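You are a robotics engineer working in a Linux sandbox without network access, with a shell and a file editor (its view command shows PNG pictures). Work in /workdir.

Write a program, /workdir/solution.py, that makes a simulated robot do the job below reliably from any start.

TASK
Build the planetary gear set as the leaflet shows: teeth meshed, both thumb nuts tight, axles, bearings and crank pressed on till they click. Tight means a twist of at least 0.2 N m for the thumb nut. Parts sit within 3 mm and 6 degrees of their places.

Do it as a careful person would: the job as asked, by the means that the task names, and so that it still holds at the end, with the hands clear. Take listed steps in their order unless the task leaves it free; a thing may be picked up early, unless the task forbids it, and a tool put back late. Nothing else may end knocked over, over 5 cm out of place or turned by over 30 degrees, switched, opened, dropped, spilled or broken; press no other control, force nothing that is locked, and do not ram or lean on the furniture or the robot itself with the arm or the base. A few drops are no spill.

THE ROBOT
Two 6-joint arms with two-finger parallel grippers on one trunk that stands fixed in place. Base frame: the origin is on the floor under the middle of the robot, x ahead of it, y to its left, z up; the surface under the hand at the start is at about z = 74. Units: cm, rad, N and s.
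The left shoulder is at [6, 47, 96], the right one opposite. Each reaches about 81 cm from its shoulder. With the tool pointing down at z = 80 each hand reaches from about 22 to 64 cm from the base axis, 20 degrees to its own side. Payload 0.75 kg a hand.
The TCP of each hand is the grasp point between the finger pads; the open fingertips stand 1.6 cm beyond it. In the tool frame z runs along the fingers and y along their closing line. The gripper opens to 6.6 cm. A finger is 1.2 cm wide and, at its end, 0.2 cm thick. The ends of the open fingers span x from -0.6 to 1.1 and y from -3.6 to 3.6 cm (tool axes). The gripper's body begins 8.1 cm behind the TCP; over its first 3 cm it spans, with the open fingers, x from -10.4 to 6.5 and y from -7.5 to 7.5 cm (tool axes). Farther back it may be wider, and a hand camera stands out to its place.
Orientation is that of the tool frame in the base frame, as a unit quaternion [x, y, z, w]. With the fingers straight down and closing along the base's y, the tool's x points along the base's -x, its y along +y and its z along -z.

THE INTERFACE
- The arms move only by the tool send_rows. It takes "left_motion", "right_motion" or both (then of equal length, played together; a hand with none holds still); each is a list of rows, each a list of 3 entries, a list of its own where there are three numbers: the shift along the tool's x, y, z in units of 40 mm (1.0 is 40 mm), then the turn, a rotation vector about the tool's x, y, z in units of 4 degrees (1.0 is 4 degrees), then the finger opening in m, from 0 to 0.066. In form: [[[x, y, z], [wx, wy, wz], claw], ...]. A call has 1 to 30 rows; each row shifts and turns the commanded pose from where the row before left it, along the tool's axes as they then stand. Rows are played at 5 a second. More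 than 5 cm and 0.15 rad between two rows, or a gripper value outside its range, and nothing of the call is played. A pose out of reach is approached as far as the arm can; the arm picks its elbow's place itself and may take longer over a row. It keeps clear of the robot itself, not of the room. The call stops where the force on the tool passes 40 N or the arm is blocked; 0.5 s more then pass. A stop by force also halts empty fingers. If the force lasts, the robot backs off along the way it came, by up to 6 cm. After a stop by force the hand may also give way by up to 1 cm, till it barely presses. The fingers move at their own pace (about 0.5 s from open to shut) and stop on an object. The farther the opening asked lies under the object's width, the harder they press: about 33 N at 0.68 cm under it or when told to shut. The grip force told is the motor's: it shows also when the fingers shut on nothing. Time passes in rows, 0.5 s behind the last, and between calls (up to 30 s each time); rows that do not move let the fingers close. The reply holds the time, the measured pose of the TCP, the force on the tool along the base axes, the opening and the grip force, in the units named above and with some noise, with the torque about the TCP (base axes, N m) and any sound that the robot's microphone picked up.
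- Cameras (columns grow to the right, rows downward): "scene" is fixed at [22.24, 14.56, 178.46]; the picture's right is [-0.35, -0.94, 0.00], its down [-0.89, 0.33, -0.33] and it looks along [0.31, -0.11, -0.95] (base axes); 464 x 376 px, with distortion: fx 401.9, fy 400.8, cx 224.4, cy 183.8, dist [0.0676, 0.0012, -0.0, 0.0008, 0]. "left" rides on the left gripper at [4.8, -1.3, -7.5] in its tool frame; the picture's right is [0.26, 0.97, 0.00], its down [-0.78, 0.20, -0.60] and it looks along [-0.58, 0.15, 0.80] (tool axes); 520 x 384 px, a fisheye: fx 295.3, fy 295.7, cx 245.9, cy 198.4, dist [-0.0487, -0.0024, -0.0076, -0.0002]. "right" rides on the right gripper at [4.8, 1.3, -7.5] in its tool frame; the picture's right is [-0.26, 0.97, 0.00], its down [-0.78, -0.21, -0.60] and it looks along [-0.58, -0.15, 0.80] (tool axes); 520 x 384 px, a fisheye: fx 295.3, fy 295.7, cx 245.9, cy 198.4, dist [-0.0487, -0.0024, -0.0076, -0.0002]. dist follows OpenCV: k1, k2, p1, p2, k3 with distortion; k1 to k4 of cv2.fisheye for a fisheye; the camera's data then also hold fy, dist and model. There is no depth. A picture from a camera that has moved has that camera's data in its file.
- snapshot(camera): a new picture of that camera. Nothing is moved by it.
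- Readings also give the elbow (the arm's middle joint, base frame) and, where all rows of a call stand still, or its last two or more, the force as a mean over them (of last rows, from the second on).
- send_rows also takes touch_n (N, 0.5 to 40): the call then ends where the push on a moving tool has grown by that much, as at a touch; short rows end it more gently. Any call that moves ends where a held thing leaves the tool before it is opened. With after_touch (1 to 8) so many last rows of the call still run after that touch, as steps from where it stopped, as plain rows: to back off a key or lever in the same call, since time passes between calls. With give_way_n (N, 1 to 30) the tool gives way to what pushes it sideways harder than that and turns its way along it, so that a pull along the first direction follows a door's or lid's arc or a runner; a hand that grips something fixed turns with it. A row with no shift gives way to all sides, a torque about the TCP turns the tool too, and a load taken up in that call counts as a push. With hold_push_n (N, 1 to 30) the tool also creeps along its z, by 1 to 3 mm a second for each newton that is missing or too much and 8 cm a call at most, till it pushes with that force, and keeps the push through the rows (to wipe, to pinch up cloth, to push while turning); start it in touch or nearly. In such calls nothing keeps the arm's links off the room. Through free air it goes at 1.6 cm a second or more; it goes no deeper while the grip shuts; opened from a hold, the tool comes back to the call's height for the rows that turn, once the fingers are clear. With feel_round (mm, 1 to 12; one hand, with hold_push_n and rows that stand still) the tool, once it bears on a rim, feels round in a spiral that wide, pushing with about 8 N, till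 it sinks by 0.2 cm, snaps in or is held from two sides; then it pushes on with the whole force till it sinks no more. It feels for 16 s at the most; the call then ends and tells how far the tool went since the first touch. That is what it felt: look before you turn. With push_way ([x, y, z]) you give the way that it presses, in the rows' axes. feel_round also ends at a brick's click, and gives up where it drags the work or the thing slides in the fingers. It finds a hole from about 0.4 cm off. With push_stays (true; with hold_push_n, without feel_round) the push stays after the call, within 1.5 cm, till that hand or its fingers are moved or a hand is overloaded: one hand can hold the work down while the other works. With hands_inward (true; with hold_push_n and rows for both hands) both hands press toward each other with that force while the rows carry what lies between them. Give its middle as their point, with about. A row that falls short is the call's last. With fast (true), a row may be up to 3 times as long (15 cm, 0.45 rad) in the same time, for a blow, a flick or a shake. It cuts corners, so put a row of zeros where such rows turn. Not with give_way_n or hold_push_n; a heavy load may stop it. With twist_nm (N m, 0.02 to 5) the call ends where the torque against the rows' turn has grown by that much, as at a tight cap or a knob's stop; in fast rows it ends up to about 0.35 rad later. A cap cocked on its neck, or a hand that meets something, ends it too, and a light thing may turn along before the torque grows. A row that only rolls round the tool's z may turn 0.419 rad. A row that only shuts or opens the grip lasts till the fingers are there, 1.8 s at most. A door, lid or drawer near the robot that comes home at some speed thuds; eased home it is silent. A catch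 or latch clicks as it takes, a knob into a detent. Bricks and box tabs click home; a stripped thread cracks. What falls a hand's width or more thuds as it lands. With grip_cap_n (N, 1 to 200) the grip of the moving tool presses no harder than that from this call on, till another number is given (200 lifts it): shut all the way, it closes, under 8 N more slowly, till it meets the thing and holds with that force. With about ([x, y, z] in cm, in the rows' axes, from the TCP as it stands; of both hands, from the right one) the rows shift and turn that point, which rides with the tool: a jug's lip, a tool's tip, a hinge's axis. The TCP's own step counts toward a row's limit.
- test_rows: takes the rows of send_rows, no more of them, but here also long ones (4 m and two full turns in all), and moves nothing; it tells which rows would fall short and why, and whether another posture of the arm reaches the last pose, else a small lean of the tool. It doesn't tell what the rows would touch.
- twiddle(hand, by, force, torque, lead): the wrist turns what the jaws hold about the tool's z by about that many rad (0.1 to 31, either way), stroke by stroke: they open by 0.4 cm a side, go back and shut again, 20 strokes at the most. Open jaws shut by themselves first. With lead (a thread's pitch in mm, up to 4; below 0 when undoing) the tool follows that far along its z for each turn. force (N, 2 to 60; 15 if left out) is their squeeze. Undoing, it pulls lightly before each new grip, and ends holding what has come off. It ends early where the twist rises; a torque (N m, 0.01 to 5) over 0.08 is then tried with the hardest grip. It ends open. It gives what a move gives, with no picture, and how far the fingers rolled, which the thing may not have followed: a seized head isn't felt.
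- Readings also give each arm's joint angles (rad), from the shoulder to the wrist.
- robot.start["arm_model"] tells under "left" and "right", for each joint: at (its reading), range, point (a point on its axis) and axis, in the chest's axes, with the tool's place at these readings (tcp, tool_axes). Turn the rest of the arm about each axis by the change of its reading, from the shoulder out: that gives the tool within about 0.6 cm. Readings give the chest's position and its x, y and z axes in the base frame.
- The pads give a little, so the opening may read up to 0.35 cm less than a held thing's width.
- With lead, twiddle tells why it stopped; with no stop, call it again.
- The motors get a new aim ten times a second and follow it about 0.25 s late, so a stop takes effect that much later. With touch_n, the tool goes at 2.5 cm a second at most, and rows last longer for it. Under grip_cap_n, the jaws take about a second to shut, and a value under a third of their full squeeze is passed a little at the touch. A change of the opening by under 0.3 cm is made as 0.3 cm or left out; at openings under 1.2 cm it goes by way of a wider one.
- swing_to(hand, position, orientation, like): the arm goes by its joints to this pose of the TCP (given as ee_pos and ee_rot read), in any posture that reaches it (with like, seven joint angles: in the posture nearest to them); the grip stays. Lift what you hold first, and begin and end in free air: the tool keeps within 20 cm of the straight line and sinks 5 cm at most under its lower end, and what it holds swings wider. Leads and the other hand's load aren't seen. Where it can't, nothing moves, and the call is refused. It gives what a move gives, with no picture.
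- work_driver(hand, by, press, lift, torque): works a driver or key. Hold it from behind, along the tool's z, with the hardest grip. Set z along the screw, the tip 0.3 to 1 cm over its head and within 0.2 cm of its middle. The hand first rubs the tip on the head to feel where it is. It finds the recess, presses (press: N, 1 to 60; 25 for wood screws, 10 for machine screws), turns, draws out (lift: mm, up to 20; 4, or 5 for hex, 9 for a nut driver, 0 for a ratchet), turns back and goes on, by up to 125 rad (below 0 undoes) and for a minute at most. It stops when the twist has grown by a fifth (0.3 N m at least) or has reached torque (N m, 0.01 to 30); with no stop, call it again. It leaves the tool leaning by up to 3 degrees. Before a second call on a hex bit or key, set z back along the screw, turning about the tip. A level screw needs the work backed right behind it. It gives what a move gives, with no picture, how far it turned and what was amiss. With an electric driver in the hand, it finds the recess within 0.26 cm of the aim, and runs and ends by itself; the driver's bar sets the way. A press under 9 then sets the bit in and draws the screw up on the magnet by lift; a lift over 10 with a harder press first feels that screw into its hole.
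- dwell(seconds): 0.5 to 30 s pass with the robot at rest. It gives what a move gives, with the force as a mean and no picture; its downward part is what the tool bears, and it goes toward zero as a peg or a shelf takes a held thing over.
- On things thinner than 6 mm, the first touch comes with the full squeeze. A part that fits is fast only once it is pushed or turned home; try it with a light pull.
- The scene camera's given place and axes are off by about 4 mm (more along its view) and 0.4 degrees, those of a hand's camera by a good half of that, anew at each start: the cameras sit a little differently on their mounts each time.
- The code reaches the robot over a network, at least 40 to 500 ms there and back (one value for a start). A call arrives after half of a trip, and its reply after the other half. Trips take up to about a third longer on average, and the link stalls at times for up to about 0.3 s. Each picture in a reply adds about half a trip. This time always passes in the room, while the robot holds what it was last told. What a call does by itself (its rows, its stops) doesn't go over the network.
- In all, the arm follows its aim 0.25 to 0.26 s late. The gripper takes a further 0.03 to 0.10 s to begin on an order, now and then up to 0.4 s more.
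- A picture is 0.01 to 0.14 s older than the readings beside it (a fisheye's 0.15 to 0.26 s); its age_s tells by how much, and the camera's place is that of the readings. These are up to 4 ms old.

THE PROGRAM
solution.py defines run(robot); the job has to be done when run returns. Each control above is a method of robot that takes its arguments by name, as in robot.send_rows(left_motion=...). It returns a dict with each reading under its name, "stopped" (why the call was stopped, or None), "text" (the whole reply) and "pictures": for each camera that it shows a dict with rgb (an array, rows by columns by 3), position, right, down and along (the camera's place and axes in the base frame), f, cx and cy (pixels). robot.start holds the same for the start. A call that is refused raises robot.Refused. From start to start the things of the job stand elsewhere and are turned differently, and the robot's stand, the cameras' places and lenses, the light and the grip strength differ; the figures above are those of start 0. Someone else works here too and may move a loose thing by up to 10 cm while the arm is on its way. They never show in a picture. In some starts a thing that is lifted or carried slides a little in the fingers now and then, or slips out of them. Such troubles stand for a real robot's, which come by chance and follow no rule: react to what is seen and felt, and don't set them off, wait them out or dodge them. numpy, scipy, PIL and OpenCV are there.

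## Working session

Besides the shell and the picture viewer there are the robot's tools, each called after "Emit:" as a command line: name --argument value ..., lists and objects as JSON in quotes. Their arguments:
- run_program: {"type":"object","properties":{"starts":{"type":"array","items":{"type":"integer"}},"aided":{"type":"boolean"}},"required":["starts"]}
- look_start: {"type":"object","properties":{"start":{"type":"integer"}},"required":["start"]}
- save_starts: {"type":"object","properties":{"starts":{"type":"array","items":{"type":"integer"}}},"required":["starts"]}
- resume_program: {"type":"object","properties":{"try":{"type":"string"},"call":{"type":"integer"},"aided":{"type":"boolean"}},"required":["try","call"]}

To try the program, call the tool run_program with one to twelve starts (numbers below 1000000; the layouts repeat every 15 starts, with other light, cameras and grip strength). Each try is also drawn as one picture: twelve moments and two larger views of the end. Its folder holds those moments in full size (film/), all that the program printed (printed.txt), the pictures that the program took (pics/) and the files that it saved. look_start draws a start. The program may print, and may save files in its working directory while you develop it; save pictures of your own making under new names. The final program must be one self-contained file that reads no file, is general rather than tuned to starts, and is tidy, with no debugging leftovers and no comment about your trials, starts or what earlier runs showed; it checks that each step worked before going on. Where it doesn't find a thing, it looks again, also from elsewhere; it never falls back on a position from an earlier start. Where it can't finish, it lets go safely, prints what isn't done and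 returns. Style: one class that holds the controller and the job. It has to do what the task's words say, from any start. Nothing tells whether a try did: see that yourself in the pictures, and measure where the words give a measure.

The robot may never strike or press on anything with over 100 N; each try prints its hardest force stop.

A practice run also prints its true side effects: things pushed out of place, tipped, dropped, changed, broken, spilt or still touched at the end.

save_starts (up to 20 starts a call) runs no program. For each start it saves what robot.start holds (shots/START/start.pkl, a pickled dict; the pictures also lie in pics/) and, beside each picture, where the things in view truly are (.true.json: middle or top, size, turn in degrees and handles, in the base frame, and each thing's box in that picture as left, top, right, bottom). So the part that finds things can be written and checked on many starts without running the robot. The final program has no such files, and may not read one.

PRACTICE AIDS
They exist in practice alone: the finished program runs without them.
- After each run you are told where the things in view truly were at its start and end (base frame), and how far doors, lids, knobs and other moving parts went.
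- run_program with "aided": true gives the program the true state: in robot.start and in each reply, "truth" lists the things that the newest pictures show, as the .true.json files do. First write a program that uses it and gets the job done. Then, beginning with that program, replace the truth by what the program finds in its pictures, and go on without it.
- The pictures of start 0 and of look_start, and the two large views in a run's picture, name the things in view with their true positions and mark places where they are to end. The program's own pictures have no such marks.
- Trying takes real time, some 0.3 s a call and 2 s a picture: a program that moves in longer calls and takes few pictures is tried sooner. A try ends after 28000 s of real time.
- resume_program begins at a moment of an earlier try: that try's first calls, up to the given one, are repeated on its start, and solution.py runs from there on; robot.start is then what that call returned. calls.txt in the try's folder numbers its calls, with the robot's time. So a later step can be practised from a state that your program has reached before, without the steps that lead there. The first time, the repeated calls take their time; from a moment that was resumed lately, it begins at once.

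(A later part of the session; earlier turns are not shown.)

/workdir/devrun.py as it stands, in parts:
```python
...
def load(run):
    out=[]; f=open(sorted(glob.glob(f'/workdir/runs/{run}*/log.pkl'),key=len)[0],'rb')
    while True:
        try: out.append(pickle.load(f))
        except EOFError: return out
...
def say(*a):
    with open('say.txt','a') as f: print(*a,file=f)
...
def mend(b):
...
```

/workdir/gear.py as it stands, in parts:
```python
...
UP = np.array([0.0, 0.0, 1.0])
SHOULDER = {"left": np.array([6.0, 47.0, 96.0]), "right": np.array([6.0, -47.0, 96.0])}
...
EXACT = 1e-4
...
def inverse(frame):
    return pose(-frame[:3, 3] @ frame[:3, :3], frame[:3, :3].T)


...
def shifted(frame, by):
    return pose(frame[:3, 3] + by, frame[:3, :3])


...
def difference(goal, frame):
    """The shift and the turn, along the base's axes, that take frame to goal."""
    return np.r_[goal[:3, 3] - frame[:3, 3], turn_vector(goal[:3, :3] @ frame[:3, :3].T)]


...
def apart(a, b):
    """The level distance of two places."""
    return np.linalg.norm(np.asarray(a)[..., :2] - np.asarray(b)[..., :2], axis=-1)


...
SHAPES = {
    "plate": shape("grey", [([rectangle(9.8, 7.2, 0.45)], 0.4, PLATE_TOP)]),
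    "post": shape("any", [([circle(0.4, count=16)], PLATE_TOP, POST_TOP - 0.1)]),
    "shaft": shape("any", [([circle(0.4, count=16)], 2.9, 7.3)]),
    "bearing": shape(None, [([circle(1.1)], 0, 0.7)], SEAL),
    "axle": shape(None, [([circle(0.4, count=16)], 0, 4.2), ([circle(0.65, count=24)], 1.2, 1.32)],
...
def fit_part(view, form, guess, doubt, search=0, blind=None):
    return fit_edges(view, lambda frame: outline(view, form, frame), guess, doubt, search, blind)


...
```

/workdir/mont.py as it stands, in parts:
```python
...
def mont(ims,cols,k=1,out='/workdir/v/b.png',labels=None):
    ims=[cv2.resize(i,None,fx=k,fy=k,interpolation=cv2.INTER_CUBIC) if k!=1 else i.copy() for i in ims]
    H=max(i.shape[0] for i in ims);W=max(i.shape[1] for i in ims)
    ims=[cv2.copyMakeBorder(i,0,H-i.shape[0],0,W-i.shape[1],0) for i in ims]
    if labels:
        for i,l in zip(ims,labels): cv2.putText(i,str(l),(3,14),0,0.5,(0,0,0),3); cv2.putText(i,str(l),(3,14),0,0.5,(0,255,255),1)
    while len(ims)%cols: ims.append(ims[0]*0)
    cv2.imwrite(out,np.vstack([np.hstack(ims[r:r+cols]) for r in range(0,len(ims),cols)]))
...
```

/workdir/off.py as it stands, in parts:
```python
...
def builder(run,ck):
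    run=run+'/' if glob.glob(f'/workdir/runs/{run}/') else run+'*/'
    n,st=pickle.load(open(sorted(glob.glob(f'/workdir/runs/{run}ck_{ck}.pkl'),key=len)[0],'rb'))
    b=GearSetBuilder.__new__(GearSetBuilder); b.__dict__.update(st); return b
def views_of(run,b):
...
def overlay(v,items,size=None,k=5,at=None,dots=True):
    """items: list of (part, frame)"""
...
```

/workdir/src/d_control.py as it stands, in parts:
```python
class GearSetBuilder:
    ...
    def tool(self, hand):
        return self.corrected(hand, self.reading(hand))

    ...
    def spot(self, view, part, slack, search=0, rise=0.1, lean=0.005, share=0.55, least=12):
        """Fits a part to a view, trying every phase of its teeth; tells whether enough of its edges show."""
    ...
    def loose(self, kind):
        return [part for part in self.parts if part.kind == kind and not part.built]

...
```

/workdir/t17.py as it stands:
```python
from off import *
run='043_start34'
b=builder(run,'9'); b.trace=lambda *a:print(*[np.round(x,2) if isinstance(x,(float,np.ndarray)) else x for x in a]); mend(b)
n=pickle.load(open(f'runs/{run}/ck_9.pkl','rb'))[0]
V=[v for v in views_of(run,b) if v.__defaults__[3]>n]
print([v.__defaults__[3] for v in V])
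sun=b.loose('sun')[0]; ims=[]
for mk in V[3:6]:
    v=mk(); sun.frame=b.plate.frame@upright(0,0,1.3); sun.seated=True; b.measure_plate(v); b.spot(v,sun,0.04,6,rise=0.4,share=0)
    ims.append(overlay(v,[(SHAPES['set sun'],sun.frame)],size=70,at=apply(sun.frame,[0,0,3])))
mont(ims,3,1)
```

View /workdir/v/b.png

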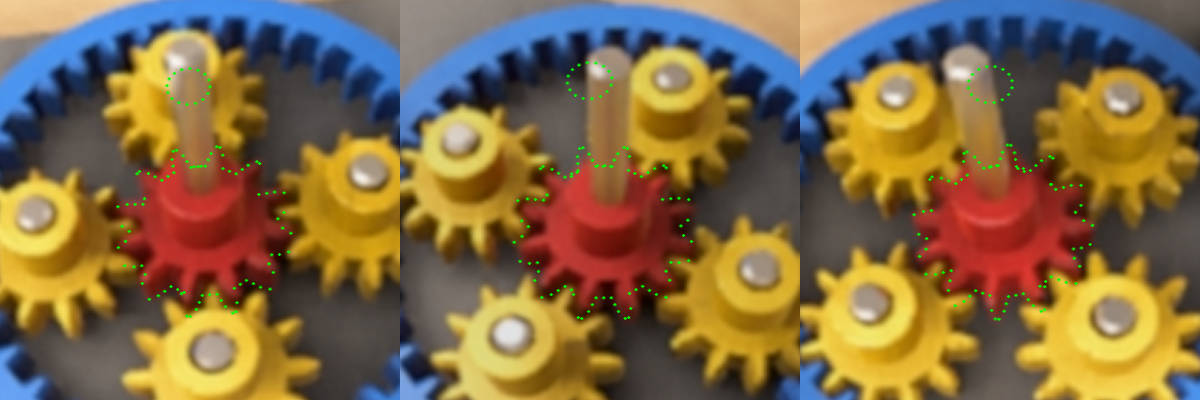

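```bash
cd /workdir; sed -i 's/rise=0.4,share=0)/rise=0.4,lean=0.04,share=0)/' t17.py; python3 t17.py | tail -6; sed -n 215,330p src/c_vision.py
```

```text
spot plate 0.73 150 [0.25 0.39 0.4 ] [0.03 0.15 0.14] [0.15 0.1  0.35]
spot sun 0.46 33 [ 0.09 -0.21  1.58] [-0.57 -1.21 12.21]
spot plate 0.72 209 [0.09 0.39 0.66] [ 0.05 -0.36 -0.  ] [0.13 0.1  0.27]
spot sun 0.48 39 [-0.19  0.07  6.54] [ 4.16 -0.97 11.84]
spot plate 0.69 226 [-1.16 -0.87 -0.51] [-0.16  0.26 -0.21] [0.12 0.1  0.28]
spot sun 0.51 41 [ 0.03 -0.17  2.84] [-3.4  -1.39 12.12]
    grid = pixels[:, None] + shifts
    drop = contrast(view, colours, grid - 1.5 * normals[:, None], grid + 1.5 * normals[:, None])
    score = np.clip(drop, -0.1, 0.4).sum(axis=0) * (1 - 0.15 * (shifts ** 2).sum(axis=1) / reach ** 2)
    return shifts[np.argmax(score)]


def fit_edges(view, edges_at, guess, doubt, search=0, blind=None):
    """Moves a frame until its edges lie on those of the picture.

    doubt is the covariance of the guess along and about the base's axes, search how many pixels it
    may be off. The edges of one colour may all seem a little wider or narrower than they are.
    Gives the frame, the share of the edge points in sight that were found, their number, and the
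    doubt that is left.
    """
    blind = view["blind"] if blind is None else view["blind"] | blind
    blind = cv2.dilate(blind, np.ones((5, 5), np.uint8))
    to_eye, frame = inverse(view["eye"]), guess
    for stage, reach in enumerate(([search] if search else []) + [5, 3, 2, 2]):
        points, tangents, colours = edges_at(frame)
        pixels, normals = edge_pixels(view, to_eye @ frame, points, tangents) if len(points) else (points, points)
        shown = sample(blind, pixels, 255) == 0 if len(points) else np.zeros(0, bool)
        if shown.sum() < 8:
            return guess, 0.0, 0, doubt
        points, colours, pixels, normals = points[shown], colours[shown], pixels[shown], normals[shown]
        if search and stage == 0:
            goals, found = pixels + best_shift(view, colours, pixels, normals, search), np.ones(len(points), bool)
        else:
            offsets, found = find_edges(view, colours, pixels, normals, reach)
            goals = pixels + offsets[:, None] * normals
        trust = found / (0.25 ** 2 * max(1.0, found.sum() / 20))
        groups = (colours[:, None] == np.array(sorted(set(colours)), object)).astype(float)
        widths = np.zeros(groups.shape[1])
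        prior = block_diag(np.linalg.inv(doubt), np.eye(len(widths)) / 0.4 ** 2)
        for _ in range(4):
            world = apply(frame, points)
            pixels = project(view, apply(to_eye, world))
            miss = ((goals - pixels) * normals).sum(axis=1) - groups @ widths
            slope = np.stack([((project(view, apply(to_eye, world + 1e-3 * axis)) - pixels) * normals).sum(axis=1)
                              for axis in np.eye(3)], axis=1) / 1e-3
            slope = np.c_[slope, np.cross(world - frame[:3, 3], slope), groups]
            weight = trust / (1 + (miss / (0.35 * reach if reach > 2 else 0.7)) ** 2) ** 2
            left = np.linalg.inv(slope.T @ (slope * weight[:, None]) + prior)
            step = left @ (slope.T @ (weight * miss) + prior @ np.r_[difference(guess, frame), -widths])
            frame, widths = moved(frame, step[:6]), widths + step[6:]
    good = found & (np.abs(miss) < 0.9)
    return frame, good.mean(), int(good.sum()), left[:6, :6]


def part_doubt(frame, slack, rise, lean, spin):
    """The covariance of a part that may be off sideways and in height, lean, and be turned about its own axis."""
    along = np.outer(frame[:3, 2], frame[:3, 2])
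    return block_diag(np.diag(np.square([slack, slack, rise])), lean ** 2 * (np.eye(3) - along) + spin ** 2 * along)


def fit_part(view, form, guess, doubt, search=0, blind=None):
    return fit_edges(view, lambda frame: outline(view, form, frame), guess, doubt, search, blind)


def joint_outline(view, forms, cover, origin):
    """The edges that several (shape, frame) pairs show past all that may cover them, in the frame origin."""
    heights, edges = skyline(view, forms + cover), []
    for form, frame in forms:
        points, tangents, colours = outline(view, form, frame)
        if len(points):
            pixels, normals = edge_pixels(view, inverse(view["eye"]) @ frame, points, tangents)
            before = np.maximum(*(sample(heights, pixels + off * normals) for off in (2.2, 4.0)))
            shown = before < apply(frame, points)[:, 2] + 0.2
            local = inverse(origin) @ frame
            edges.append((apply(local, points[shown]), tangents[shown] @ local[:3, :3].T, colours[shown]))
    return tuple(np.concatenate(column) for column in zip(*edges))


def peg_turn(view, crank):
    """How far the peg is turned from the x of a crank's frame, and how clearly its dark side shows there."""
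    eye = apply(inverse(crank), view["eye"][:3, 3])
    turns, scores = np.radians(np.arange(0, 360, 0.5)), []
    for angle in turns:
        foot = rot_z(angle) @ PEG
        facing = np.arctan2(eye[1] - foot[1], eye[0] - foot[0])
        side = [foot + 0.27 * heading(facing + off) + z * UP for off in np.linspace(-1, 1, 5) for z in (0.1, 0.2, 0.3)]
        disc = [foot + 0.44 * heading(facing + off) for off in np.linspace(-1.9, 1.9, 15)]
        light = sample(shares(view)[2], pixels_of(view, apply(crank, [side, disc]))).mean(axis=1)
        scores.append(light[1] - light[0])
    return turns[np.argmax(scores)], max(scores)


def vivid(view):
    return np.any([colour_map(view, colour) > least for colour, least in VIVID.items()], axis=0)


def blobs(view, colour):
    """The patches of a colour, each cut off at half its own strength, as lists of pixels."""
    strength, barred = colour_map(view, colour), view["blind"] > 0
    if colour in NEUTRAL:
        barred |= vivid(view)
    if colour == "white":
        strength = strength - cv2.medianBlur(np.clip(strength * 100, 0, 255).astype(np.uint8), 61) / 100
    lit = (strength > {**VIVID, **NEUTRAL}[colour]) & ~barred
    count, labels, boxes, _ = cv2.connectedComponentsWithStats(lit.astype(np.uint8))
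    for label, (left, top, width, height, area) in enumerate(boxes):
        if label and area >= 6:
            box = np.s_[top:top + height, left:left + width]
            inside = np.where(labels[box] == label, strength[box], 0)
            strong = inside > 0.5 * np.percentile(inside[inside > 0], 85)
            count, pieces = cv2.connectedComponents(strong.astype(np.uint8))
            for piece in np.flatnonzero(np.bincount(pieces[strong]) >= 6):
                yield np.argwhere(pieces == piece)[:, ::-1] + [left, top]


def match(view, form, frame, pixels):
    """Shifts a shape onto a blob; gives its frame and the share of their pixels that both have."""
    level = frame[2, 3] + form["height"] / 2
    for last in (False, False, True):
        covered = paint(view, form, frame) & ~view["blind"]
        if not covered.any():
            return frame, 0.0
```

```bash
cd /workdir; sed -n '/===== 13 bridge/,/===== 14/p' runs/043_start48/say.txt | cut -c1-140 | head -150
```

```text
===== 13 bridge 950 1348
    fetch bridge -inf 
    pass bridge 0.0 
    spot bridge 1.0 138 [ 1.4 -0.7  0.2] [-0.1  0.  -0.1] 
    spot bridge 1.0 120 [0.3 0.  0.1] [-0.  -0.  -0.1] 
    hook [ 0.2 -0.1  0.8] [-2.2  0.8  1.6] 
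    draw [67.1 21.6 74.6] [ 7.3 -4.  -1.4] 
    draw [64.4 22.2 74.6] [ 5.3 -2.3 -2.3] 
    draw [61.3 23.8 74.7] [ 6.3 -2.7 -2. ] 
    draw [57.6 25.  74.7] [ 6.1 -2.2 -2.4] 
    draw [54.3 26.6 74.8] [ 4.9 -3.  -1.8] 
    fetch bridge -inf 
    pass bridge 5.89 
    spot bridge 0.99 127 [ 2.5 -1.6 -1. ] [ 0.2 -0.   0.9] 
    spot bridge 1.0 126 [-0.1 -0.4  0.1] [ 0.1 -0.  -0.1] 
    gripped bridge [ 1.7 -0.7 -0.3] 3.08 0.0 
    fetch bridge 5.85 
    spot bridge 0.99 95 [-0.4  0.9  0.4] [-0.   0.2  0.1] 
    spot bridge 0.99 97 [0.6 0.3 0.3] [ 0.   0.1 -0. ] 
    gripped bridge [-1.3 -0.6 -0.2] 3.12 12.0 
    spot plate 0.61 154 [-0.6  0.4 -0.4] [ 0.2 -0.3  0.1] [0.1 0.2 0.3] 
    spot plate 0.72 106 [ 0.1 -0.1  0. ] [0.1 0.1 0. ] [0.1 0.2 0.2] 
    held bridge 0.91 79 [-0.4 -0.2 -0.2] [-0.  -0.1  0.1] 0.91 79 [-0.2 -0.1 -0.3] [-0.  -0.1  0.1] 0.76 65 [ 1.8 -0.7  2.5] [1.  1.1 0.1] 
    rub [0.9 0.1 6.3] [-0.5  0.5 -0.1] [-0.9  0.   0.8] 
    rub [-0.4  0.1  1.6] [-0.9  0.9  0.2] [-1.4 -1.7  1. ] 
    rub [-1.   0.6  1.2] [-0.9  1.   0.2] [-2.9 -2.7  2.4] 
    rub [ 1.  -0.4 -0. ] [-0.8  0.8 -0.3] [-0.8 -1.1  1.1] 
    rub [-0.  -0.6 -0.3] [-0.8  0.9  0. ] [-0.1 -0.5  0.9] 
    rub [-0.1 -0.5 -2.8] [-0.9  1.1 -0.1] [ 1.2 -0.8  1.9] 
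    rub [-0.1 -0.7 -3.9] [-1.   1.  -0.1] [ 0.2 -1.5  0.7] 
    rub [ 0.5 -0.7 -6.7] [-1.1  0.9  0. ] [ 0.2 -1.8  2.2] 
    entered bridge True 6.69 
    slide [ 1.1  0.3 10.1] [-3.1 -4.6 13.1] 
    slide [ 1.   0.3 10.2] [-1.3 -1.3  5.7] 
    slide [1.4 0.4 9.9] [-9.2 -6.9 20.7] 
    slide [ 0.8  0.3 10.1] [-2.  -3.1  5.8] 
    slide [1.3 0.4 9.9] [-7.  -5.7 18.6] 
    slide [ 0.7  0.3 10.1] [-3.1 -1.8  8.3] 
    spot plate 0.69 166 [ 0.2  0.4 -0.8] [ 0.1 -0.  -0. ] [0.1 0.2 0.3] 
    spot plate 0.68 94 [-0.3 -0.4  0.1] [ 0.1 -0.   0. ] [0.1 0.2 0.2] 
    held bridge 0.97 84 [-0.2 -0.   0.1] [ 0.2 -0.9  0. ] 0.75 64 [ 0.9 -0.3  1.6] [ 0.5 -0.4  0. ] 0.75 64 [ 1.9 -0.6  2.9] [1.1 0.2 0. ] 
    rub [1.1 0.4 6.4] [-0.4 -0.5  0.4] [-1.4 -1.2  0.6] 
    rub [-0.5  0.2  2.3] [-0.6  0.3  0.1] [-0.8 -0.2  0.5] 
    rub [-0.1 -0.5  0.6] [-0.6  0.3 -0.4] [-2.7 -1.3  0.8] 
    rub [ 0.9 -0.7 -0.1] [-0.5 -0.2  0.3] [-0.9 -0.2  0.6] 
    rub [-0.1 -0.6 -1.5] [-0.6  0.2  0. ] [ 2.3 -0.2  0.5] 
    rub [ 0.  -0.5 -3.2] [-0.6  0.2  0. ] [-0.9 -1.3  0.6] 
    rub [-0.2 -0.2 -5.6] [-0.9  0.3 -0.1] [-1.  -1.8  0.2] 
    entered bridge True 5.59 
    slide [ 1.6  0.4 12.1] [-1.  -2.   2.2] 
    slide [ 2.3  0.1 10.2] [-7.8 -7.5 17.8] 
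    slide [ 1.9  0.1 10.4] [-2.7 -3.6  3.2] 
    slide [ 2.4  0.2 10.2] [-7.3 -6.9 18.6] 
    slide [ 2.   0.1 10.4] [-1.4 -2.   4.9] 
    slide [ 2.3  0.2 10.2] [-5.  -5.6 16. ] 
    slide [ 2.   0.2 10.3] [-0.8 -2.2  6.2] 
    spot plate 0.69 175 [ 0.2  0.1 -0.6] [ 0.  -0.2 -0. ] [0.1 0.2 0.3] 
    spot plate 0.67 99 [ 0.  -0.1  0. ] [0.1 0.1 0. ] [0.2 0.2 0.2] 
    held bridge 0.94 82 [-0.3 -0.  -0.1] [ 0.2 -0.2 -0. ] 0.95 83 [-0.2 -0.  -0.1] [ 0.2 -0.3 -0. ] 0.74 63 [ 1.7 -0.6  2.8] [0.7 0.9 0.1] 
    rub [-0.5 -0.5  5. ] [-0.7  0.6 -0.1] [-2.  -2.2 -0.2] 
    rub [ 1.1 -0.2  3. ] [-0.5  0.4  0.1] [ 0.2 -0.3  1.2] 
    rub [-1.9  0.9  1.8] [-0.9  1.1 -0.2] [-2.8 -0.9  1.6] 
    rub [ 1.8 -0.8  0.4] [-0.5  0.2  0. ] [-2.6 -1.3  0.9] 
    rub [-0.7 -0.9 -1.2] [-0.8  0.9 -0.2] [ 0.  -1.1  0.9] 
    rub [ 1.  -0.2 -2.6] [-0.8  0.4 -0.1] [-0.4  0.1  0.7] 
    rub [-0.6 -0.9 -4. ] [-0.8  1.  -0.1] [-1.3 -1.3  1. ] 
    entered bridge True 4.01 
    slide [ 1.7  1.3 13.6] [-1.3 -0.6  2.2] 
    slide [ 2.1  1.3 10.1] [-4.7 -5.  17.6] 
    slide [ 1.8  1.2 10.3] [-3.3 -2.8  2.8] 
    slide [ 2.1  1.3 10.2] [-6.5 -3.6 13.2] 
    slide [ 1.4  1.2 10.3] [-2.9 -1.4  5.5] 
    slide [ 2.   1.4 10.1] [-5.3 -3.6 13. ] 
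    slide [ 1.8  1.2 10.2] [-0.6 -0.8  8. ] 
    MISHAP the bridge doesn't go onto its seat 
    fetch bridge 7.63 
    spot bridge 0.99 96 [-1.7  0.2 -0. ] [-0.   0.1  0.2] 
    spot bridge 0.99 95 [ 0.5  0.2 -0.8] [ 0.  -0.1  0. ] 
    gripped bridge [ 1.7 -0.2  1.2] 3.14 0.0 
    spot plate 0.69 191 [-0.1  0.3 -0.9] [ 0.1 -0.2 -0. ] [0.1 0.2 0.3] 
    spot plate 0.7 117 [-0.3 -0.5  0.1] [-0.  -0.1 -0.1] [0.2 0.1 0.2] 
    held bridge 0.98 85 [-0.3 -0.1 -0.1] [-0.  -0.4  0.4] 0.98 85 [-0.5 -0.2 -0. ] [ 0.1 -0.3  0.4] 0.74 64 [ 0.7 -0.6  3.2] [0.5 0.5 0.5] 
    rub [0.8 0.3 6.3] [-0.1  0.5 -0.2] [-1.1 -0.8  0.1] 
    rub [0.  0.3 2.4] [-0.2  0.8  0.1] [-1.6 -0.1  0.6] 
    rub [0.2 0.4 1.7] [-0.2  0.8  0.1] [-0.8 -1.8  2.3] 
    rub [-0.9 -1.6  0.8] [-0.4  1.  -0.1] [0.5 0.1 1.3] 
    rub [ 1.1 -1.1 -0.5] [-0.2  0.6 -0.3] [ 1.1 -1.   2.7] 
    rub [-0.6 -1.4 -0.8] [-0.6  0.9 -0.1] [ 0.7 -0.5  0.6] 
    rub [ 0.5 -0.9 -1.5] [-0.5  0.6  0.1] [ 1.7 -0.4  0.8] 
    rub [-0.4 -1.4 -4.4] [-0.6  0.9  0.1] [-0.3 -1.9  1.3] 
    entered bridge True 4.41 
    slide [ 1.3  0.6 12.2] [-0.1 -0.4  1.6] 
    slide [1.2 0.7 3.9] [-0.8 -0.1  1.5] 
    slide [1.2 0.7 3.6] [-0.8 -1.9  0.8] 
    slide [1.2 0.7 3.2] [-1.  -1.4  0.9] 
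    spot plate 0.94 110 [ 0.3 -0.3  0.7] [-0.2 -0.4  0. ] [0.1 0.1 0.4] 
    spot bridge 0.78 87 [1.  0.8 1.4] [0.2 0.  0.2] 
    OFF bridge [-0.9  0.9  1.3] 
CHECKPOINT 13 1149
===== 14 bearing 1149 1818
```

```bash
cd /workdir; for s in runs/04[123]_start*; do echo -n "${s#runs/}: "; sed -n '/===== 13 bridge/,/===== 14/p' $s/say.txt | grep "gripped\|slide\|entered" | awk '/gripped/{printf "G%s ", $NF=="" ? $(NF-1) : $NF} /entered/{printf "E "} /slide/{gsub(/\[|\]/," "); printf "%s ", $4}'; echo; done
```

```text
041_start1: 
041_start11: G8.0 G4.0 E 11.3 9.8 10. 10.1 9.9 10.1 10.1 E 12.3 9.8 9.9 9.8 9.9 9.8 9.9 E 10.7 2. 0.8 
041_start12: G8.0 G8.0 E 11.2 9.1 9.2 9.1 9.1 5.7 1.7 
041_start14: GN GN E 12.3 10.3 9.4 5.1 4.5 3.8 3.3 
041_start2: 
041_start20: G8.0 G4.0 E 11.7 5.6 4.9 5. 5. 4. 2.1 
041_start3: G0.0 G12.0 E 11.9 10.4 10.5 10.4 8.9 3.2 
041_start4: G4.0 G8.0 
041_start6: G8.0 G4.0 E 10. 1.8 1.3 1. 
041_start7: G0.0 G4.0 E 10.7 10.1 10.3 5.2 2. 
041_start8: G4.0 G8.0 E 12.1 6.5 6.2 5.4 4.4 3.9 3.5 3.4 
042_start30: G4.0 G4.0 G4.0 E 10.4 9.6 9.7 9.5 7.4 2.7 
042_start31: G4.0 G4.0 E 10.8 10.2 10.4 10.2 10.3 10.2 5.2 2.2 
042_start33: G4.0 G4.0 E 12.4 10.3 9.8 4.6 4.2 3.7 3.5 
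042_start37: G4.0 G4.0 E 10.9 1.3 0.4 
042_start39: G4.0 G4.0 E 11.8 10.3 10.5 10.2 10.2 6. 3.4 
042_start40: G8.0 G4.0 E 11.9 4.9 4.6 4.2 4. 3.8 2.1 
042_start42: 
042_start48: G8.0 G4.0 E 14.2 10.4 10.6 5.3 4.9 4.8 4.6 3.9 3.7 
042_start51: G4.0 G8.0 E 14.2 3.6 3.6 3.6 2.4 
042_start57: G4.0 G12.0 E 12.2 9.8 9.8 9.8 9.8 9.8 9.9 E 11.1 9.6 9.7 9.6 8. 3.1 
042_start63: GN GN 
042_start78: G0.0 G8.0 E 11.6 2.9 1.9 1.5 
043_start30: G4.0 G4.0 E 13. 10.1 10.3 10.1 10.3 7.2 2.4 
043_start32: G40.0 G0.0 E 8.7 2. 0.4 
043_start34: 
043_start36: G8.0 G4.0 E 12.2 2.5 2. 1.4 1.2 
043_start38: G8.0 G8.0 E 11.8 10.1 8.9 2.2 0.7 
043_start41: G8.0 G4.0 E 11.1 9.2 9.4 9.2 9.3 6.1 2.7 
043_start42: G4.0 G12.0 E 12.3 9.6 9.8 9.7 9.8 6.6 2.4 
043_start43: G4.0 G20.0 E 11.5 4.8 4.7 4.6 4.7 2.5 
043_start44: G8.0 G4.0 E 11.6 9.2 9.4 9.3 9.3 6. 3.1 
043_start48: G0.0 G12.0 E 10.1 10.2 9.9 10.1 9.9 10.1 E 12.1 10.2 10.4 10.2 10.4 10.2 10.3 E 13.6 10.1 10.3 10.2 10.3 10.1 10.2 G0.0 E 12.2 3.9 3.6 3.2 
043_start63: G4.0 G4.0 E 11.1 9.6 9.8 3. 
043_start78: G4.0 G4.0 E 11.5 9.6 9.8 9.6 7.2 4.2 3.1 
```

```bash
cd /workdir; grep -n -B62 -A22 "MISHAP the axle doesn" runs/043_start63/say.txt | cut -c1-130
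```

```text
295-    rub [-0.1  0.3 12.6] [0.6 0.2 0.1] [-0.8  1.8  8.3] 
296-    rub [ 0.   0.1 12.6] [ 0.6  0.2 -0. ] [ 0.3  0.3 11.8] 
297-    rub [ 0.1  0.  12.5] [ 0.7  0.1 -0. ] [-1.5  1.2 10.7] 
298-    entered axle False -12.46 
299-    spot plate 0.82 131 [-0.   0.2 -0.7] [ 0.2 -0.2  0.1] [0.1 0.2 0.3] 
300-    held axle 0.28 15 [ 0.9 -0.2  1. ] [-1.3 -0.  -0. ] 0.29 16 [ 0.9 -0.1  0.7] [-1.7  0.8 -0. ] 0.17 10 [ 2.6 -0.2  4.1] [-0
301-    rub [ 3.8  1.2 12.2] [-0.1 -0.4 -0.1] [-4.3 -1.7  9.9] 
302-    rub [ 2.1  1.5 12. ] [0.  0.3 0.5] [1.  2.5 7.8] 
303-    rub [ 0.8  0.2 12.2] [0.1 1.1 0.1] [1.9 2.4 8.1] 
304-    rub [ 0.1 -0.2 12.3] [0.3 1.4 0.1] [2.2 1.9 7.1] 
305-    rub [ 0.1 -0.6 12.3] [ 0.3  1.5 -0.3] [0.6 1.2 7.5] 
306-    rub [ 0.  -0.4 12.3] [0.2 1.4 0.2] [ 0.9  0.7 10.5] 
307-    rub [-0.1 -0.5 12.3] [ 0.2  1.6 -0.2] [0.2 0.2 8.6] 
308-    rub [-0.3 -0.5 12.3] [0.2 1.5 0.2] [3.4 1.3 7.3] 
309-    rub [ 0.3 -0.5 12.2] [ 0.3  1.4 -0.3] [-0.5  0.4 10.5] 
310-    rub [ 0.  -0.3 12.2] [0.1 1.3 0.6] [1.7 1.8 8.3] 
311-    rub [-0.1 -0.3 12.2] [ 0.4  1.5 -0.2] [2.9 1.  8.6] 
312-    rub [-0.2 -0.5 12.2] [ 0.3  1.5 -0.2] [2.8 1.5 9.4] 
313-    rub [-0.3 -0.4 12.2] [ 0.3  1.5 -0.4] [2.4 1.3 9.2] 
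314-    rub [-0.  -0.4 12.1] [0.1 1.4 0.1] [0.9 1.2 8.9] 
315-    rub [-0.  -0.3 12.1] [ 0.2  1.4 -0.1] [2.9 1.  8.1] 
316-    rub [ 0.3 -0.  12. ] [0.2 1.3 0. ] [3.8 0.9 8. ] 
317-    rub [-0.3 -0.1 12. ] [0.1 1.4 0.1] [2.5 1.  6.9] 
318-    rub [-0.1 -0.4 11.9] [ 0.1  1.3 -0.3] [2.2 0.9 7.3] 
319-    rub [-0.1 -0.4 11.9] [0.  1.2 0.4] [ 1.8 -0.3  7.6] 
320-    rub [ 0.2 -0.5 11.9] [ 0.2  1.2 -0.5] [0.4 0.4 8.9] 
321-    rub [-0.8  0.2 12. ] [-0.   1.3  0.4] [4.4 0.7 7. ] 
322-    rub [ 0.3 -0.1 11.7] [ 0.1  1.2 -0.4] [ 0.7  0.4 11.6] 
323-    rub [-0.1  0.1 11.8] [-0.1  1.1  0.6] [2.7 0.6 9.1] 
324-    rub [-0.5  0.2 11.6] [ 0.1  1.4 -0. ] [ 1.4 -0.7  7.6] 
325-    rub [ 0.1  0.  11.5] [ 0.1  1.3 -0. ] [-0.3 -1.8  9.2] 
326-    rub [ 0.8  0.2 11.2] [ 0.   1.  -0.5] [ 0.6 -0.3 11.4] 
327-    entered axle False -11.24 
328-    spot plate 0.82 125 [-0.1 -0.3 -0.4] [ 0.1 -0.1  0. ] [0.1 0.2 0.3] 
329-    held axle 0.29 15 [ 0.4 -0.2 -1.5] [-0.3  0.9 -0. ] 0.22 13 [ 1.4 -0.2  2.1] [-1.  -0.2 -0. ] 0.24 14 [ 1.4 -0.3  2.8] [-0
330-    rub [ 0.5 -0.4 11.2] [-0.5 -0.1  0.2] [-1.3 -1.1  7.3] 
331-    rub [ 0.5 -0.3 11.1] [-0.5 -0.  -0. ] [-1.3  0.1  7.7] 
332-    rub [ 0.4 -0.3 11.3] [-0.3  0.1 -0.1] [2.  0.9 6.3] 
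333-    rub [ 0.3 -0.2 11.2] [-0.2  0.2  0.2] [-0.2 -1.1  6.5] 
334-    rub [ 0.1 -0.3 11.2] [-0.1  0.3 -0.1] [-1.4 -0.7  7.8] 
335-    rub [-0.  -0.3 11.2] [-0.3  0.5 -0.2] [1.3 0.5 8.7] 
336-    rub [ 0.1 -0.3 11.2] [-0.4  0.3  0. ] [2.  0.2 8.8] 
337-    rub [-0.3 -0.2 11.2] [-0.4  0.2  0.3] [1.2 0.9 7.4] 
338-    rub [ 0.2 -0.2 11.1] [-0.2  0.3 -0.2] [-1.  -0.1  7.5] 
339-    rub [-0.1 -0.2 11.2] [-0.3  0.5 -0.3] [1.4 0.5 6.3] 
340-    rub [-0.  -0.2 11.1] [-0.4  0.3  0. ] [ 1.4 -0.2  7.9] 
341-    rub [-0.1 -0.1 11.1] [-0.4  0.2  0.2] [2.7 0.5 8.7] 
342-    rub [-0.3 -0.  11.1] [-0.4  0.3  0.1] [3.6 0.7 7.1] 
343-    rub [ 0.3 -0.2 11. ] [-0.2  0.1 -0.1] [ 0.9 -0.5  7.3] 
344-    rub [-0.3 -0.1 11. ] [-0.3  0.2  0.4] [ 0.3 -0.7  5.8] 
345-    rub [ 0.1 -0.1 11. ] [-0.1  0.4 -0.6] [1.2 0.3 8. ] 
346-    rub [ 0.3 -0.1 10.9] [-0.3  0.   0.1] [ 1.6 -0.7  9.3] 
347-    rub [ 0.   0.1 10.8] [-0.4  0.1 -0.1] [3.6 1.5 6.1] 
348-    rub [-0.4  0.1 10.8] [-0.4  0.4 -0.2] [1.5 0.2 6.4] 
349-    rub [-0.1 -0.  10.7] [-0.5  0.2  0.1] [-0.6 -0.6  7.2] 
350-    rub [ 0.1  0.1 10.7] [-0.5  0.   0.1] [ 0.4 -0.2  8.7] 
351-    rub [ 0.7  0.2 10.7] [-0.4 -0.2  0.1] [ 1.8 -1.3  7.9] 
352-    rub [-0.1  0.2 10.8] [-0.3  0.3 -0.3] [1.8 2.  7.5] 
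353-    rub [-0.3  0.2 10.7] [-0.3  0.2  0.1] [1.5 1.6 7. ] 
354-    rub [-0.1  0.2 10.7] [-0.4 -0.   0.1] [1.1 0.2 6.2] 
355-    rub [ 0.1  0.2 10.7] [-0.3  0.1 -0.1] [-0.6 -0.6  6.4] 
356-    entered axle False -10.66 
357:    MISHAP the axle doesn't go onto its seat 
358-    fetch axle 7.96 
359-    spot axle 0.3 12 [-10.7   6.4  -0.5] [-0.  -0.2  0. ] 
360-    MISHAP the axle isn't where it was 
361-    sought axle [ 44.1 -38.1  75. ] 0.59 
362-    checked axle 0.61 [ 44.4 -37.6  74.5] [-9.3  3.5 -0.7] 
363-    turn up axle -15.79 
364-    spot axle 0.77 56 [-0.3 -0.8  0.1] [ 0.9  2.4 -0.3] 
365-    spot axle 0.74 53 [ 0.8  0.  -2. ] [ 0.9  2.5 -0.5] 
366-    gripped axle [-1.  -1.5  0.7] 0.68 94.26 
367-    turn up axle 3.87 
368-    spot axle 0.88 64 [-0.   0.4 -0.2] [-2.8  1.5  1.3] 
369-    spot axle 0.84 64 [ 0.2 -0.5 -1.2] [ 1.6 -0.8 -0.3] 
370-    gripped axle [-0.  -0.1 -0.7] 0.68 57.16 
371-    fetch axle 7.96 
372-    spot axle 0.9 36 [-1.7 -1.4 -1.1] [ 0.  -0.5 -0. ] 
373-    spot axle 0.78 31 [0.4 0.2 0.2] [-0.2  0.2 -0. ] 
374-    gripped axle [ 0.7 -0.6  1.5] 0.65 0.0 
375-    spot plate 0.79 187 [-0.4 -0.2 -0.4] [ 0.1  0.1 -0.2] [0.1 0.1 0.2] 
376-    held axle 0.7 16 [ 0.7 -0.3  0.9] [-0.5  1.4  0. ] 0.62 13 [-0.1 -0.5  2.4] [-0.6  1.2 -0. ] 0.65 15 [-0.6 -0.8  5. ] [ 1.
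377-    rub [-2.2 -0.5  2.9] [-0.4  0.5 -0.1] [-2.9 -2.2  1.1] 
378-    rub [0.4 0.4 0.8] [-0.2 -0.1 -0.2] [-2.1 -1.6  0.4] 
379-    rub [ 1.7  0.3 -0.6] [ 0.2 -0.2  0.1] [-0.8  0.   3.1] 
```

```bash
cd /workdir; sed -n 255,274p runs/043_start63/say.txt | cut -c1-200; python3 - <<'E'
from devrun import *
import re
L=load('043_start63')
cks=[l for l in open('runs/043_start63/say.txt') if l.startswith('CHECK')][:8]; print(cks)
print([n for name,n,kw,r in L if name=='snapshot' and 250<n<470])
E
cat pic.py
```

```text
    rub [ 0.  -0.6 -0.8] [-0.4 -0.3  0.2] [ 1.3 -0.5  4.2] 
    rub [ 0.1 -0.5 -0.8] [-0.2 -0.1 -0.3] [ 0.7 -0.7  5.2] 
    rub [-0.1  1.5 -1.4] [-0.1 -0.   0.3] [0.3 0.6 2.3] 
    rub [ 0.4  1.  -2.9] [-0.2 -0.1 -0. ] [2.1 1.  1.8] 
    rub [ 0.5  1.  -5.2] [-0.2 -0.1 -0. ] [0.7 1.1 2.4] 
    entered axle True 5.16 
    slide [-0.  -0.2  0.9] [0.9 0.3 1. ] 
    press 8 74.6 [3.3 2.8 7. ] 1 
    press 14 74.5 [ 5.3  2.5 12. ] 0 heard: snap
CHECKPOINT 2 306
===== 3 axle 306 459
    fetch axle 5.68 
    spot axle 0.78 31 [-2.  -2.8  0.2] [-0.1 -0.1 -0. ] 
    spot axle 0.7 28 [ 2.   1.1 -1.7] [0.3 0.  0. ] 
    gripped axle [-1.2 -0.7 -0.3] 0.68 28.0 
    spot plate 0.79 129 [-0.2 -0.3 -0.4] [ 0.  -0.1  0.4] [0.1 0.3 0.3] 
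    held axle 0.25 13 [-0.  -0.1 -0.8] [-1.   1.2  0. ] 0.33 19 [ 1.  -0.2  2.7] [-0.8  0.5 -0. ] 0.28 17 [ 2.6 -0.1  3.7] [ 0.   0.5 -0. ] 
    rub [ 2.4  1.6 13.6] [ 0.5 -1.  -0.4] [-1.6 -1.6 10.1] 
    rub [ 1.8  1.9 13.6] [ 0.4 -0.7  0.6] [1.  1.7 8.9] 
    rub [ 1.1  1.4 13.6] [ 0.6 -0.1 -0.4] [ 1.   2.4 12. ] 
['CHECKPOINT setup 67\n', 'CHECKPOINT site 167\n', 'CHECKPOINT 0 213\n', 'CHECKPOINT 1 267\n', 'CHECKPOINT 2 306\n', 'CHECKPOINT 3 546\n', 'CHECKPOINT 4 599\n', 'CHECKPOINT 5 654\n']
[255, 272, 278, 290, 312, 318, 329, 360, 391, 438, 443, 446, 449, 453, 458, 463, 468]
"""pic.py RUN cols k call... : pictures by call number -> v/b.png"""
import sys,cv2; from devrun import *; from mont import mont
run,cols,k=sys.argv[1],int(sys.argv[2]),float(sys.argv[3]); L={n:(kw['camera'],r['pictures'][kw['camera']]['rgb']) for name,n,kw,r in load(run) if name=='snapshot'}
ims=[];lab=[]
for a in sys.argv[4:]:
    a,*box=a.split(':'); n=int(a); n=sorted(L)[n] if n<0 else min(L,key=lambda m:abs(m-n)); cam,im=L[n]; im=np.ascontiguousarray(im[...,::-1])
    if cam!='scene': im=cv2.rotate(im,cv2.ROTATE_180)
    if box: x0,y0,x1,y1=map(int,box[0].split(',')); im=im[y0:y1,x0:x1]
    ims.append(im); lab.append(n)
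mont(ims,cols,k,labels=lab)
```

```bash
cd /workdir; python3 pic.py 043_start63 4 1.5 318:150,60,380,300 329:150,60,380,300 360:150,60,380,300 290:150,60,380,300
```

```text
(no output)
```

View /workdir/v/b.png

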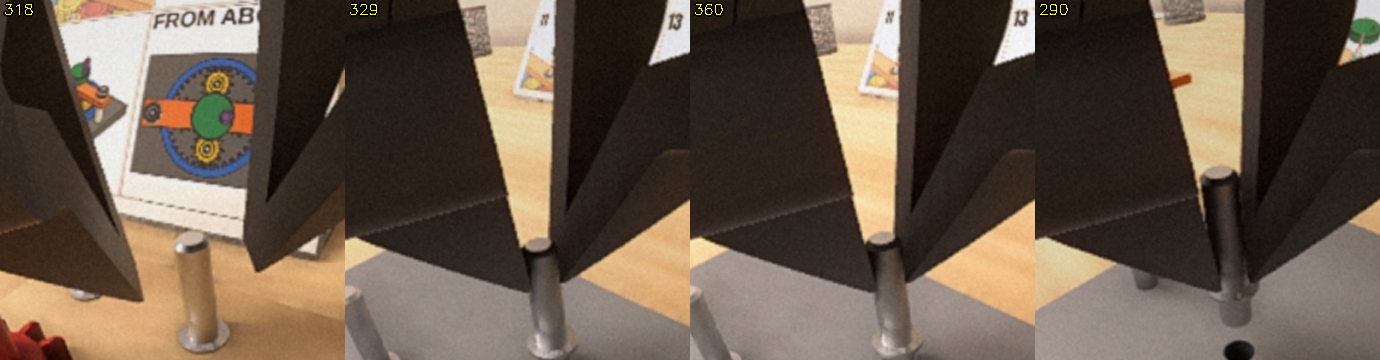

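```bash
cd /workdir; cat > t18.py <<'E'
from off import *
import re
run='043_start63'
b=builder(run,'2'); b.trace=lambda *a:None; mend(b)
V={v.__defaults__[3]:v for v in views_of(run,b)}
L={n:r for name,n,kw,r in load(run)}
part=min(b.loose('axle'),key=lambda part: apart(part.frame[:3, 3], SHOULDER["right"]))
b.spot(V[312](),part,1.0,24); b.spot(V[318](),part,.4,8)
n=next(n for n in range(319,329) if L[n]['right_gripper_width']<1); b.reply=L[n]
held=inverse(b.tool('right'))@part.frame; held[1,3]=0
print(held)
ims=[]
for n in (329,360):
    v=V[n](); f=v['tool']@held
    axes=block_diag(*[v["tool"][:3, :3]] * 2); spin=np.r_[np.zeros(3), f[:3, 2]]*.007
    doubt = axes @ np.diag(np.square([0.07, 0.07, 0.15, 0.02, 0.02, EXACT])) @ axes.T + np.outer(spin, spin)
    res=[]
    for name,d in (('down',-UP),('tool',v['tool'][:3,2]),('own',-f[:3,2])):
        for s in np.arange(0,2.1,.25):
            fit=fit_part(v,SHAPES['held axle'],shifted(f,s*d),doubt); res.append(fit)
            print(n,name,s,round(fit[1],2),fit[2],10*difference(fit[0],f)[:3],np.degrees(difference(fit[0],f)[3:]))
    best=max(res,key=lambda r:r[1]); ims.append(overlay(v,[(SHAPES['held axle'],best[0])],size=70))
mont(ims,2,1)
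E
python3 t18.py
```

```text
[[ 0.68 -0.56 -0.48  1.39]
 [-0.64 -0.76 -0.02  0.  ]
 [-0.35  0.32 -0.88  3.47]
 [ 0.    0.    0.    1.  ]]
329 down 0.0 0.25 13 [ 0.08 -0.18  0.45] [-0.76  0.54  0.03]
329 down 0.25 0.3 17 [-0.01 -0.19 -2.24] [-1.2   0.95  0.1 ]
329 down 0.5 0.26 15 [ 0.2   0.11 -5.35] [-0.28  0.   -0.07]
329 down 0.75 0.24 14 [ 0.45  0.58 -6.41] [0.32 0.62 0.4 ]
329 down 1.0 0.25 14 [-1.4  -0.22 -9.73] [-0.27  0.49  0.15]
329 down 1.25 0.43 25 [  0.49  -0.09 -14.06] [-1.3  -0.68 -0.7 ]
329 down 1.5 0.41 23 [ -1.01   0.41 -13.43] [1.65 1.11 0.97]
329 down 1.75 0.25 14 [  0.95   0.47 -17.46] [ 0.91 -0.88 -0.16]
329 down 2.0 0.21 11 [ -0.09  -0.3  -19.44] [0.2  0.24 0.17]
329 tool 0.0 0.25 13 [ 0.08 -0.18  0.45] [-0.76  0.54  0.03]
329 tool 0.25 0.29 17 [ 0.68  0.63 -3.24] [-0.57  0.48  0.07]
329 tool 0.5 0.3 18 [ 1.63  1.72 -4.69] [-0.39  0.41  0.09]
329 tool 0.75 0.31 19 [ 2.12  2.3  -5.45] [-1.09  0.88  0.11]
329 tool 1.0 0.2 12 [ 2.21  4.09 -9.69] [-1.6  -0.56 -0.71]
329 tool 1.25 0.2 12 [  3.15   4.76 -10.9 ] [-1.26 -0.14 -0.43]
329 tool 1.5 0.16 9 [  4.13   6.36 -13.27] [-0.9  -0.46 -0.47]
329 tool 1.75 0.25 14 [  5.85   6.98 -15.45] [-0.51 -1.22 -0.73]
329 tool 2.0 0.15 8 [  6.55   9.14 -19.09] [ 1.8  -2.08 -0.46]
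329 own 0.0 0.25 13 [ 0.08 -0.18  0.45] [-0.76  0.54  0.03]
329 own 0.25 0.32 18 [ 0.18  0.02 -2.52] [-0.82  0.68  0.09]
329 own 0.5 0.27 16 [ 0.1  -0.01 -5.14] [-0.42 -0.09 -0.16]
329 own 0.75 0.22 13 [ 0.57  0.71 -6.66] [0.38 0.49 0.35]
329 own 1.0 0.23 13 [ -0.4    0.88 -10.22] [ 0.47 -0.21  0.03]
329 own 1.25 0.43 24 [ -1.01   0.39 -13.35] [1.62 1.31 1.06]
329 own 1.5 0.41 22 [ -0.91   0.5  -13.66] [1.41 1.53 1.1 ]
329 own 1.75 0.23 13 [ -0.41   1.38 -17.98] [-0.19  0.38  0.13]
329 own 2.0 0.14 8 [ -0.95   0.25 -19.44] [0.53 0.95 0.59]
360 down 0.0 0.29 15 [-0.02 -0.35 -1.24] [0.06 0.51 0.26]
360 down 0.25 0.23 14 [-0.51 -0.81 -2.86] [0.01 1.72 0.81]
360 down 0.5 0.18 11 [-0.16 -0.38 -4.73] [-0.26  0.24  0.04]
360 down 0.75 0.18 10 [ 0.73  0.84 -9.09] [-0.08 -1.06 -0.51]
360 down 1.0 0.24 13 [ -0.4    0.83 -10.94] [ 0.81 -1.07 -0.28]
360 down 1.25 0.41 23 [ -0.42  -1.05 -12.15] [-1.85  0.13 -0.45]
360 down 1.5 0.29 17 [ -0.01  -0.68 -15.39] [-0.42  0.44  0.09]
360 down 1.75 0.36 20 [  1.17   0.91 -18.02] [ 0.89 -0.65 -0.07]
360 down 2.0 0.16 9 [ -0.52   0.45 -19.68] [-0.44  0.75  0.22]
360 tool 0.0 0.29 15 [-0.02 -0.35 -1.24] [0.06 0.51 0.26]
360 tool 0.25 0.29 16 [ 0.75  0.58 -2.46] [0.05 0.67 0.34]
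360 tool 0.5 0.27 16 [ 1.88  1.94 -4.43] [0.21 0.51 0.32]
360 tool 0.75 0.25 15 [ 2.37  2.64 -7.71] [0.9  0.62 0.55]
360 tool 1.0 0.25 15 [ 2.2   4.35 -9.22] [-1.45 -0.23 -0.51]
360 tool 1.25 0.26 15 [  3.76   6.72 -11.95] [ 1.78 -1.43 -0.18]
360 tool 1.5 0.25 14 [  4.18   7.17 -12.59] [ 1.01 -1.   -0.19]
360 tool 1.75 0.3 17 [  5.43   8.52 -17.39] [ 1.45 -0.74  0.06]
360 tool 2.0 0.31 18 [  5.26   8.57 -18.16] [0.46 0.61 0.42]
360 own 0.0 0.29 15 [-0.02 -0.35 -1.24] [0.06 0.51 0.26]
360 own 0.25 0.21 13 [-0.42 -0.69 -3.07] [0.22 1.64 0.83]
360 own 0.5 0.21 13 [ 0.28  0.12 -4.44] [-0.37  0.38  0.09]
360 own 0.75 0.18 10 [ 1.52  2.41 -7.92] [ 3.   -2.98 -0.55]
360 own 1.0 0.31 17 [ -0.02   1.8  -13.2 ] [-1.29  0.19 -0.26]
360 own 1.25 0.3 17 [ -0.46  -0.26 -12.3 ] [-0.22  1.47  0.62]
360 own 1.5 0.34 18 [  0.13   1.8  -16.04] [ 0.41 -1.35 -0.51]
360 own 1.75 0.22 13 [ -0.69   0.75 -17.67] [0.74 0.33 0.36]
360 own 2.0 0.24 13 [ -0.76   0.97 -18.94] [2.36 0.66 0.96]
```

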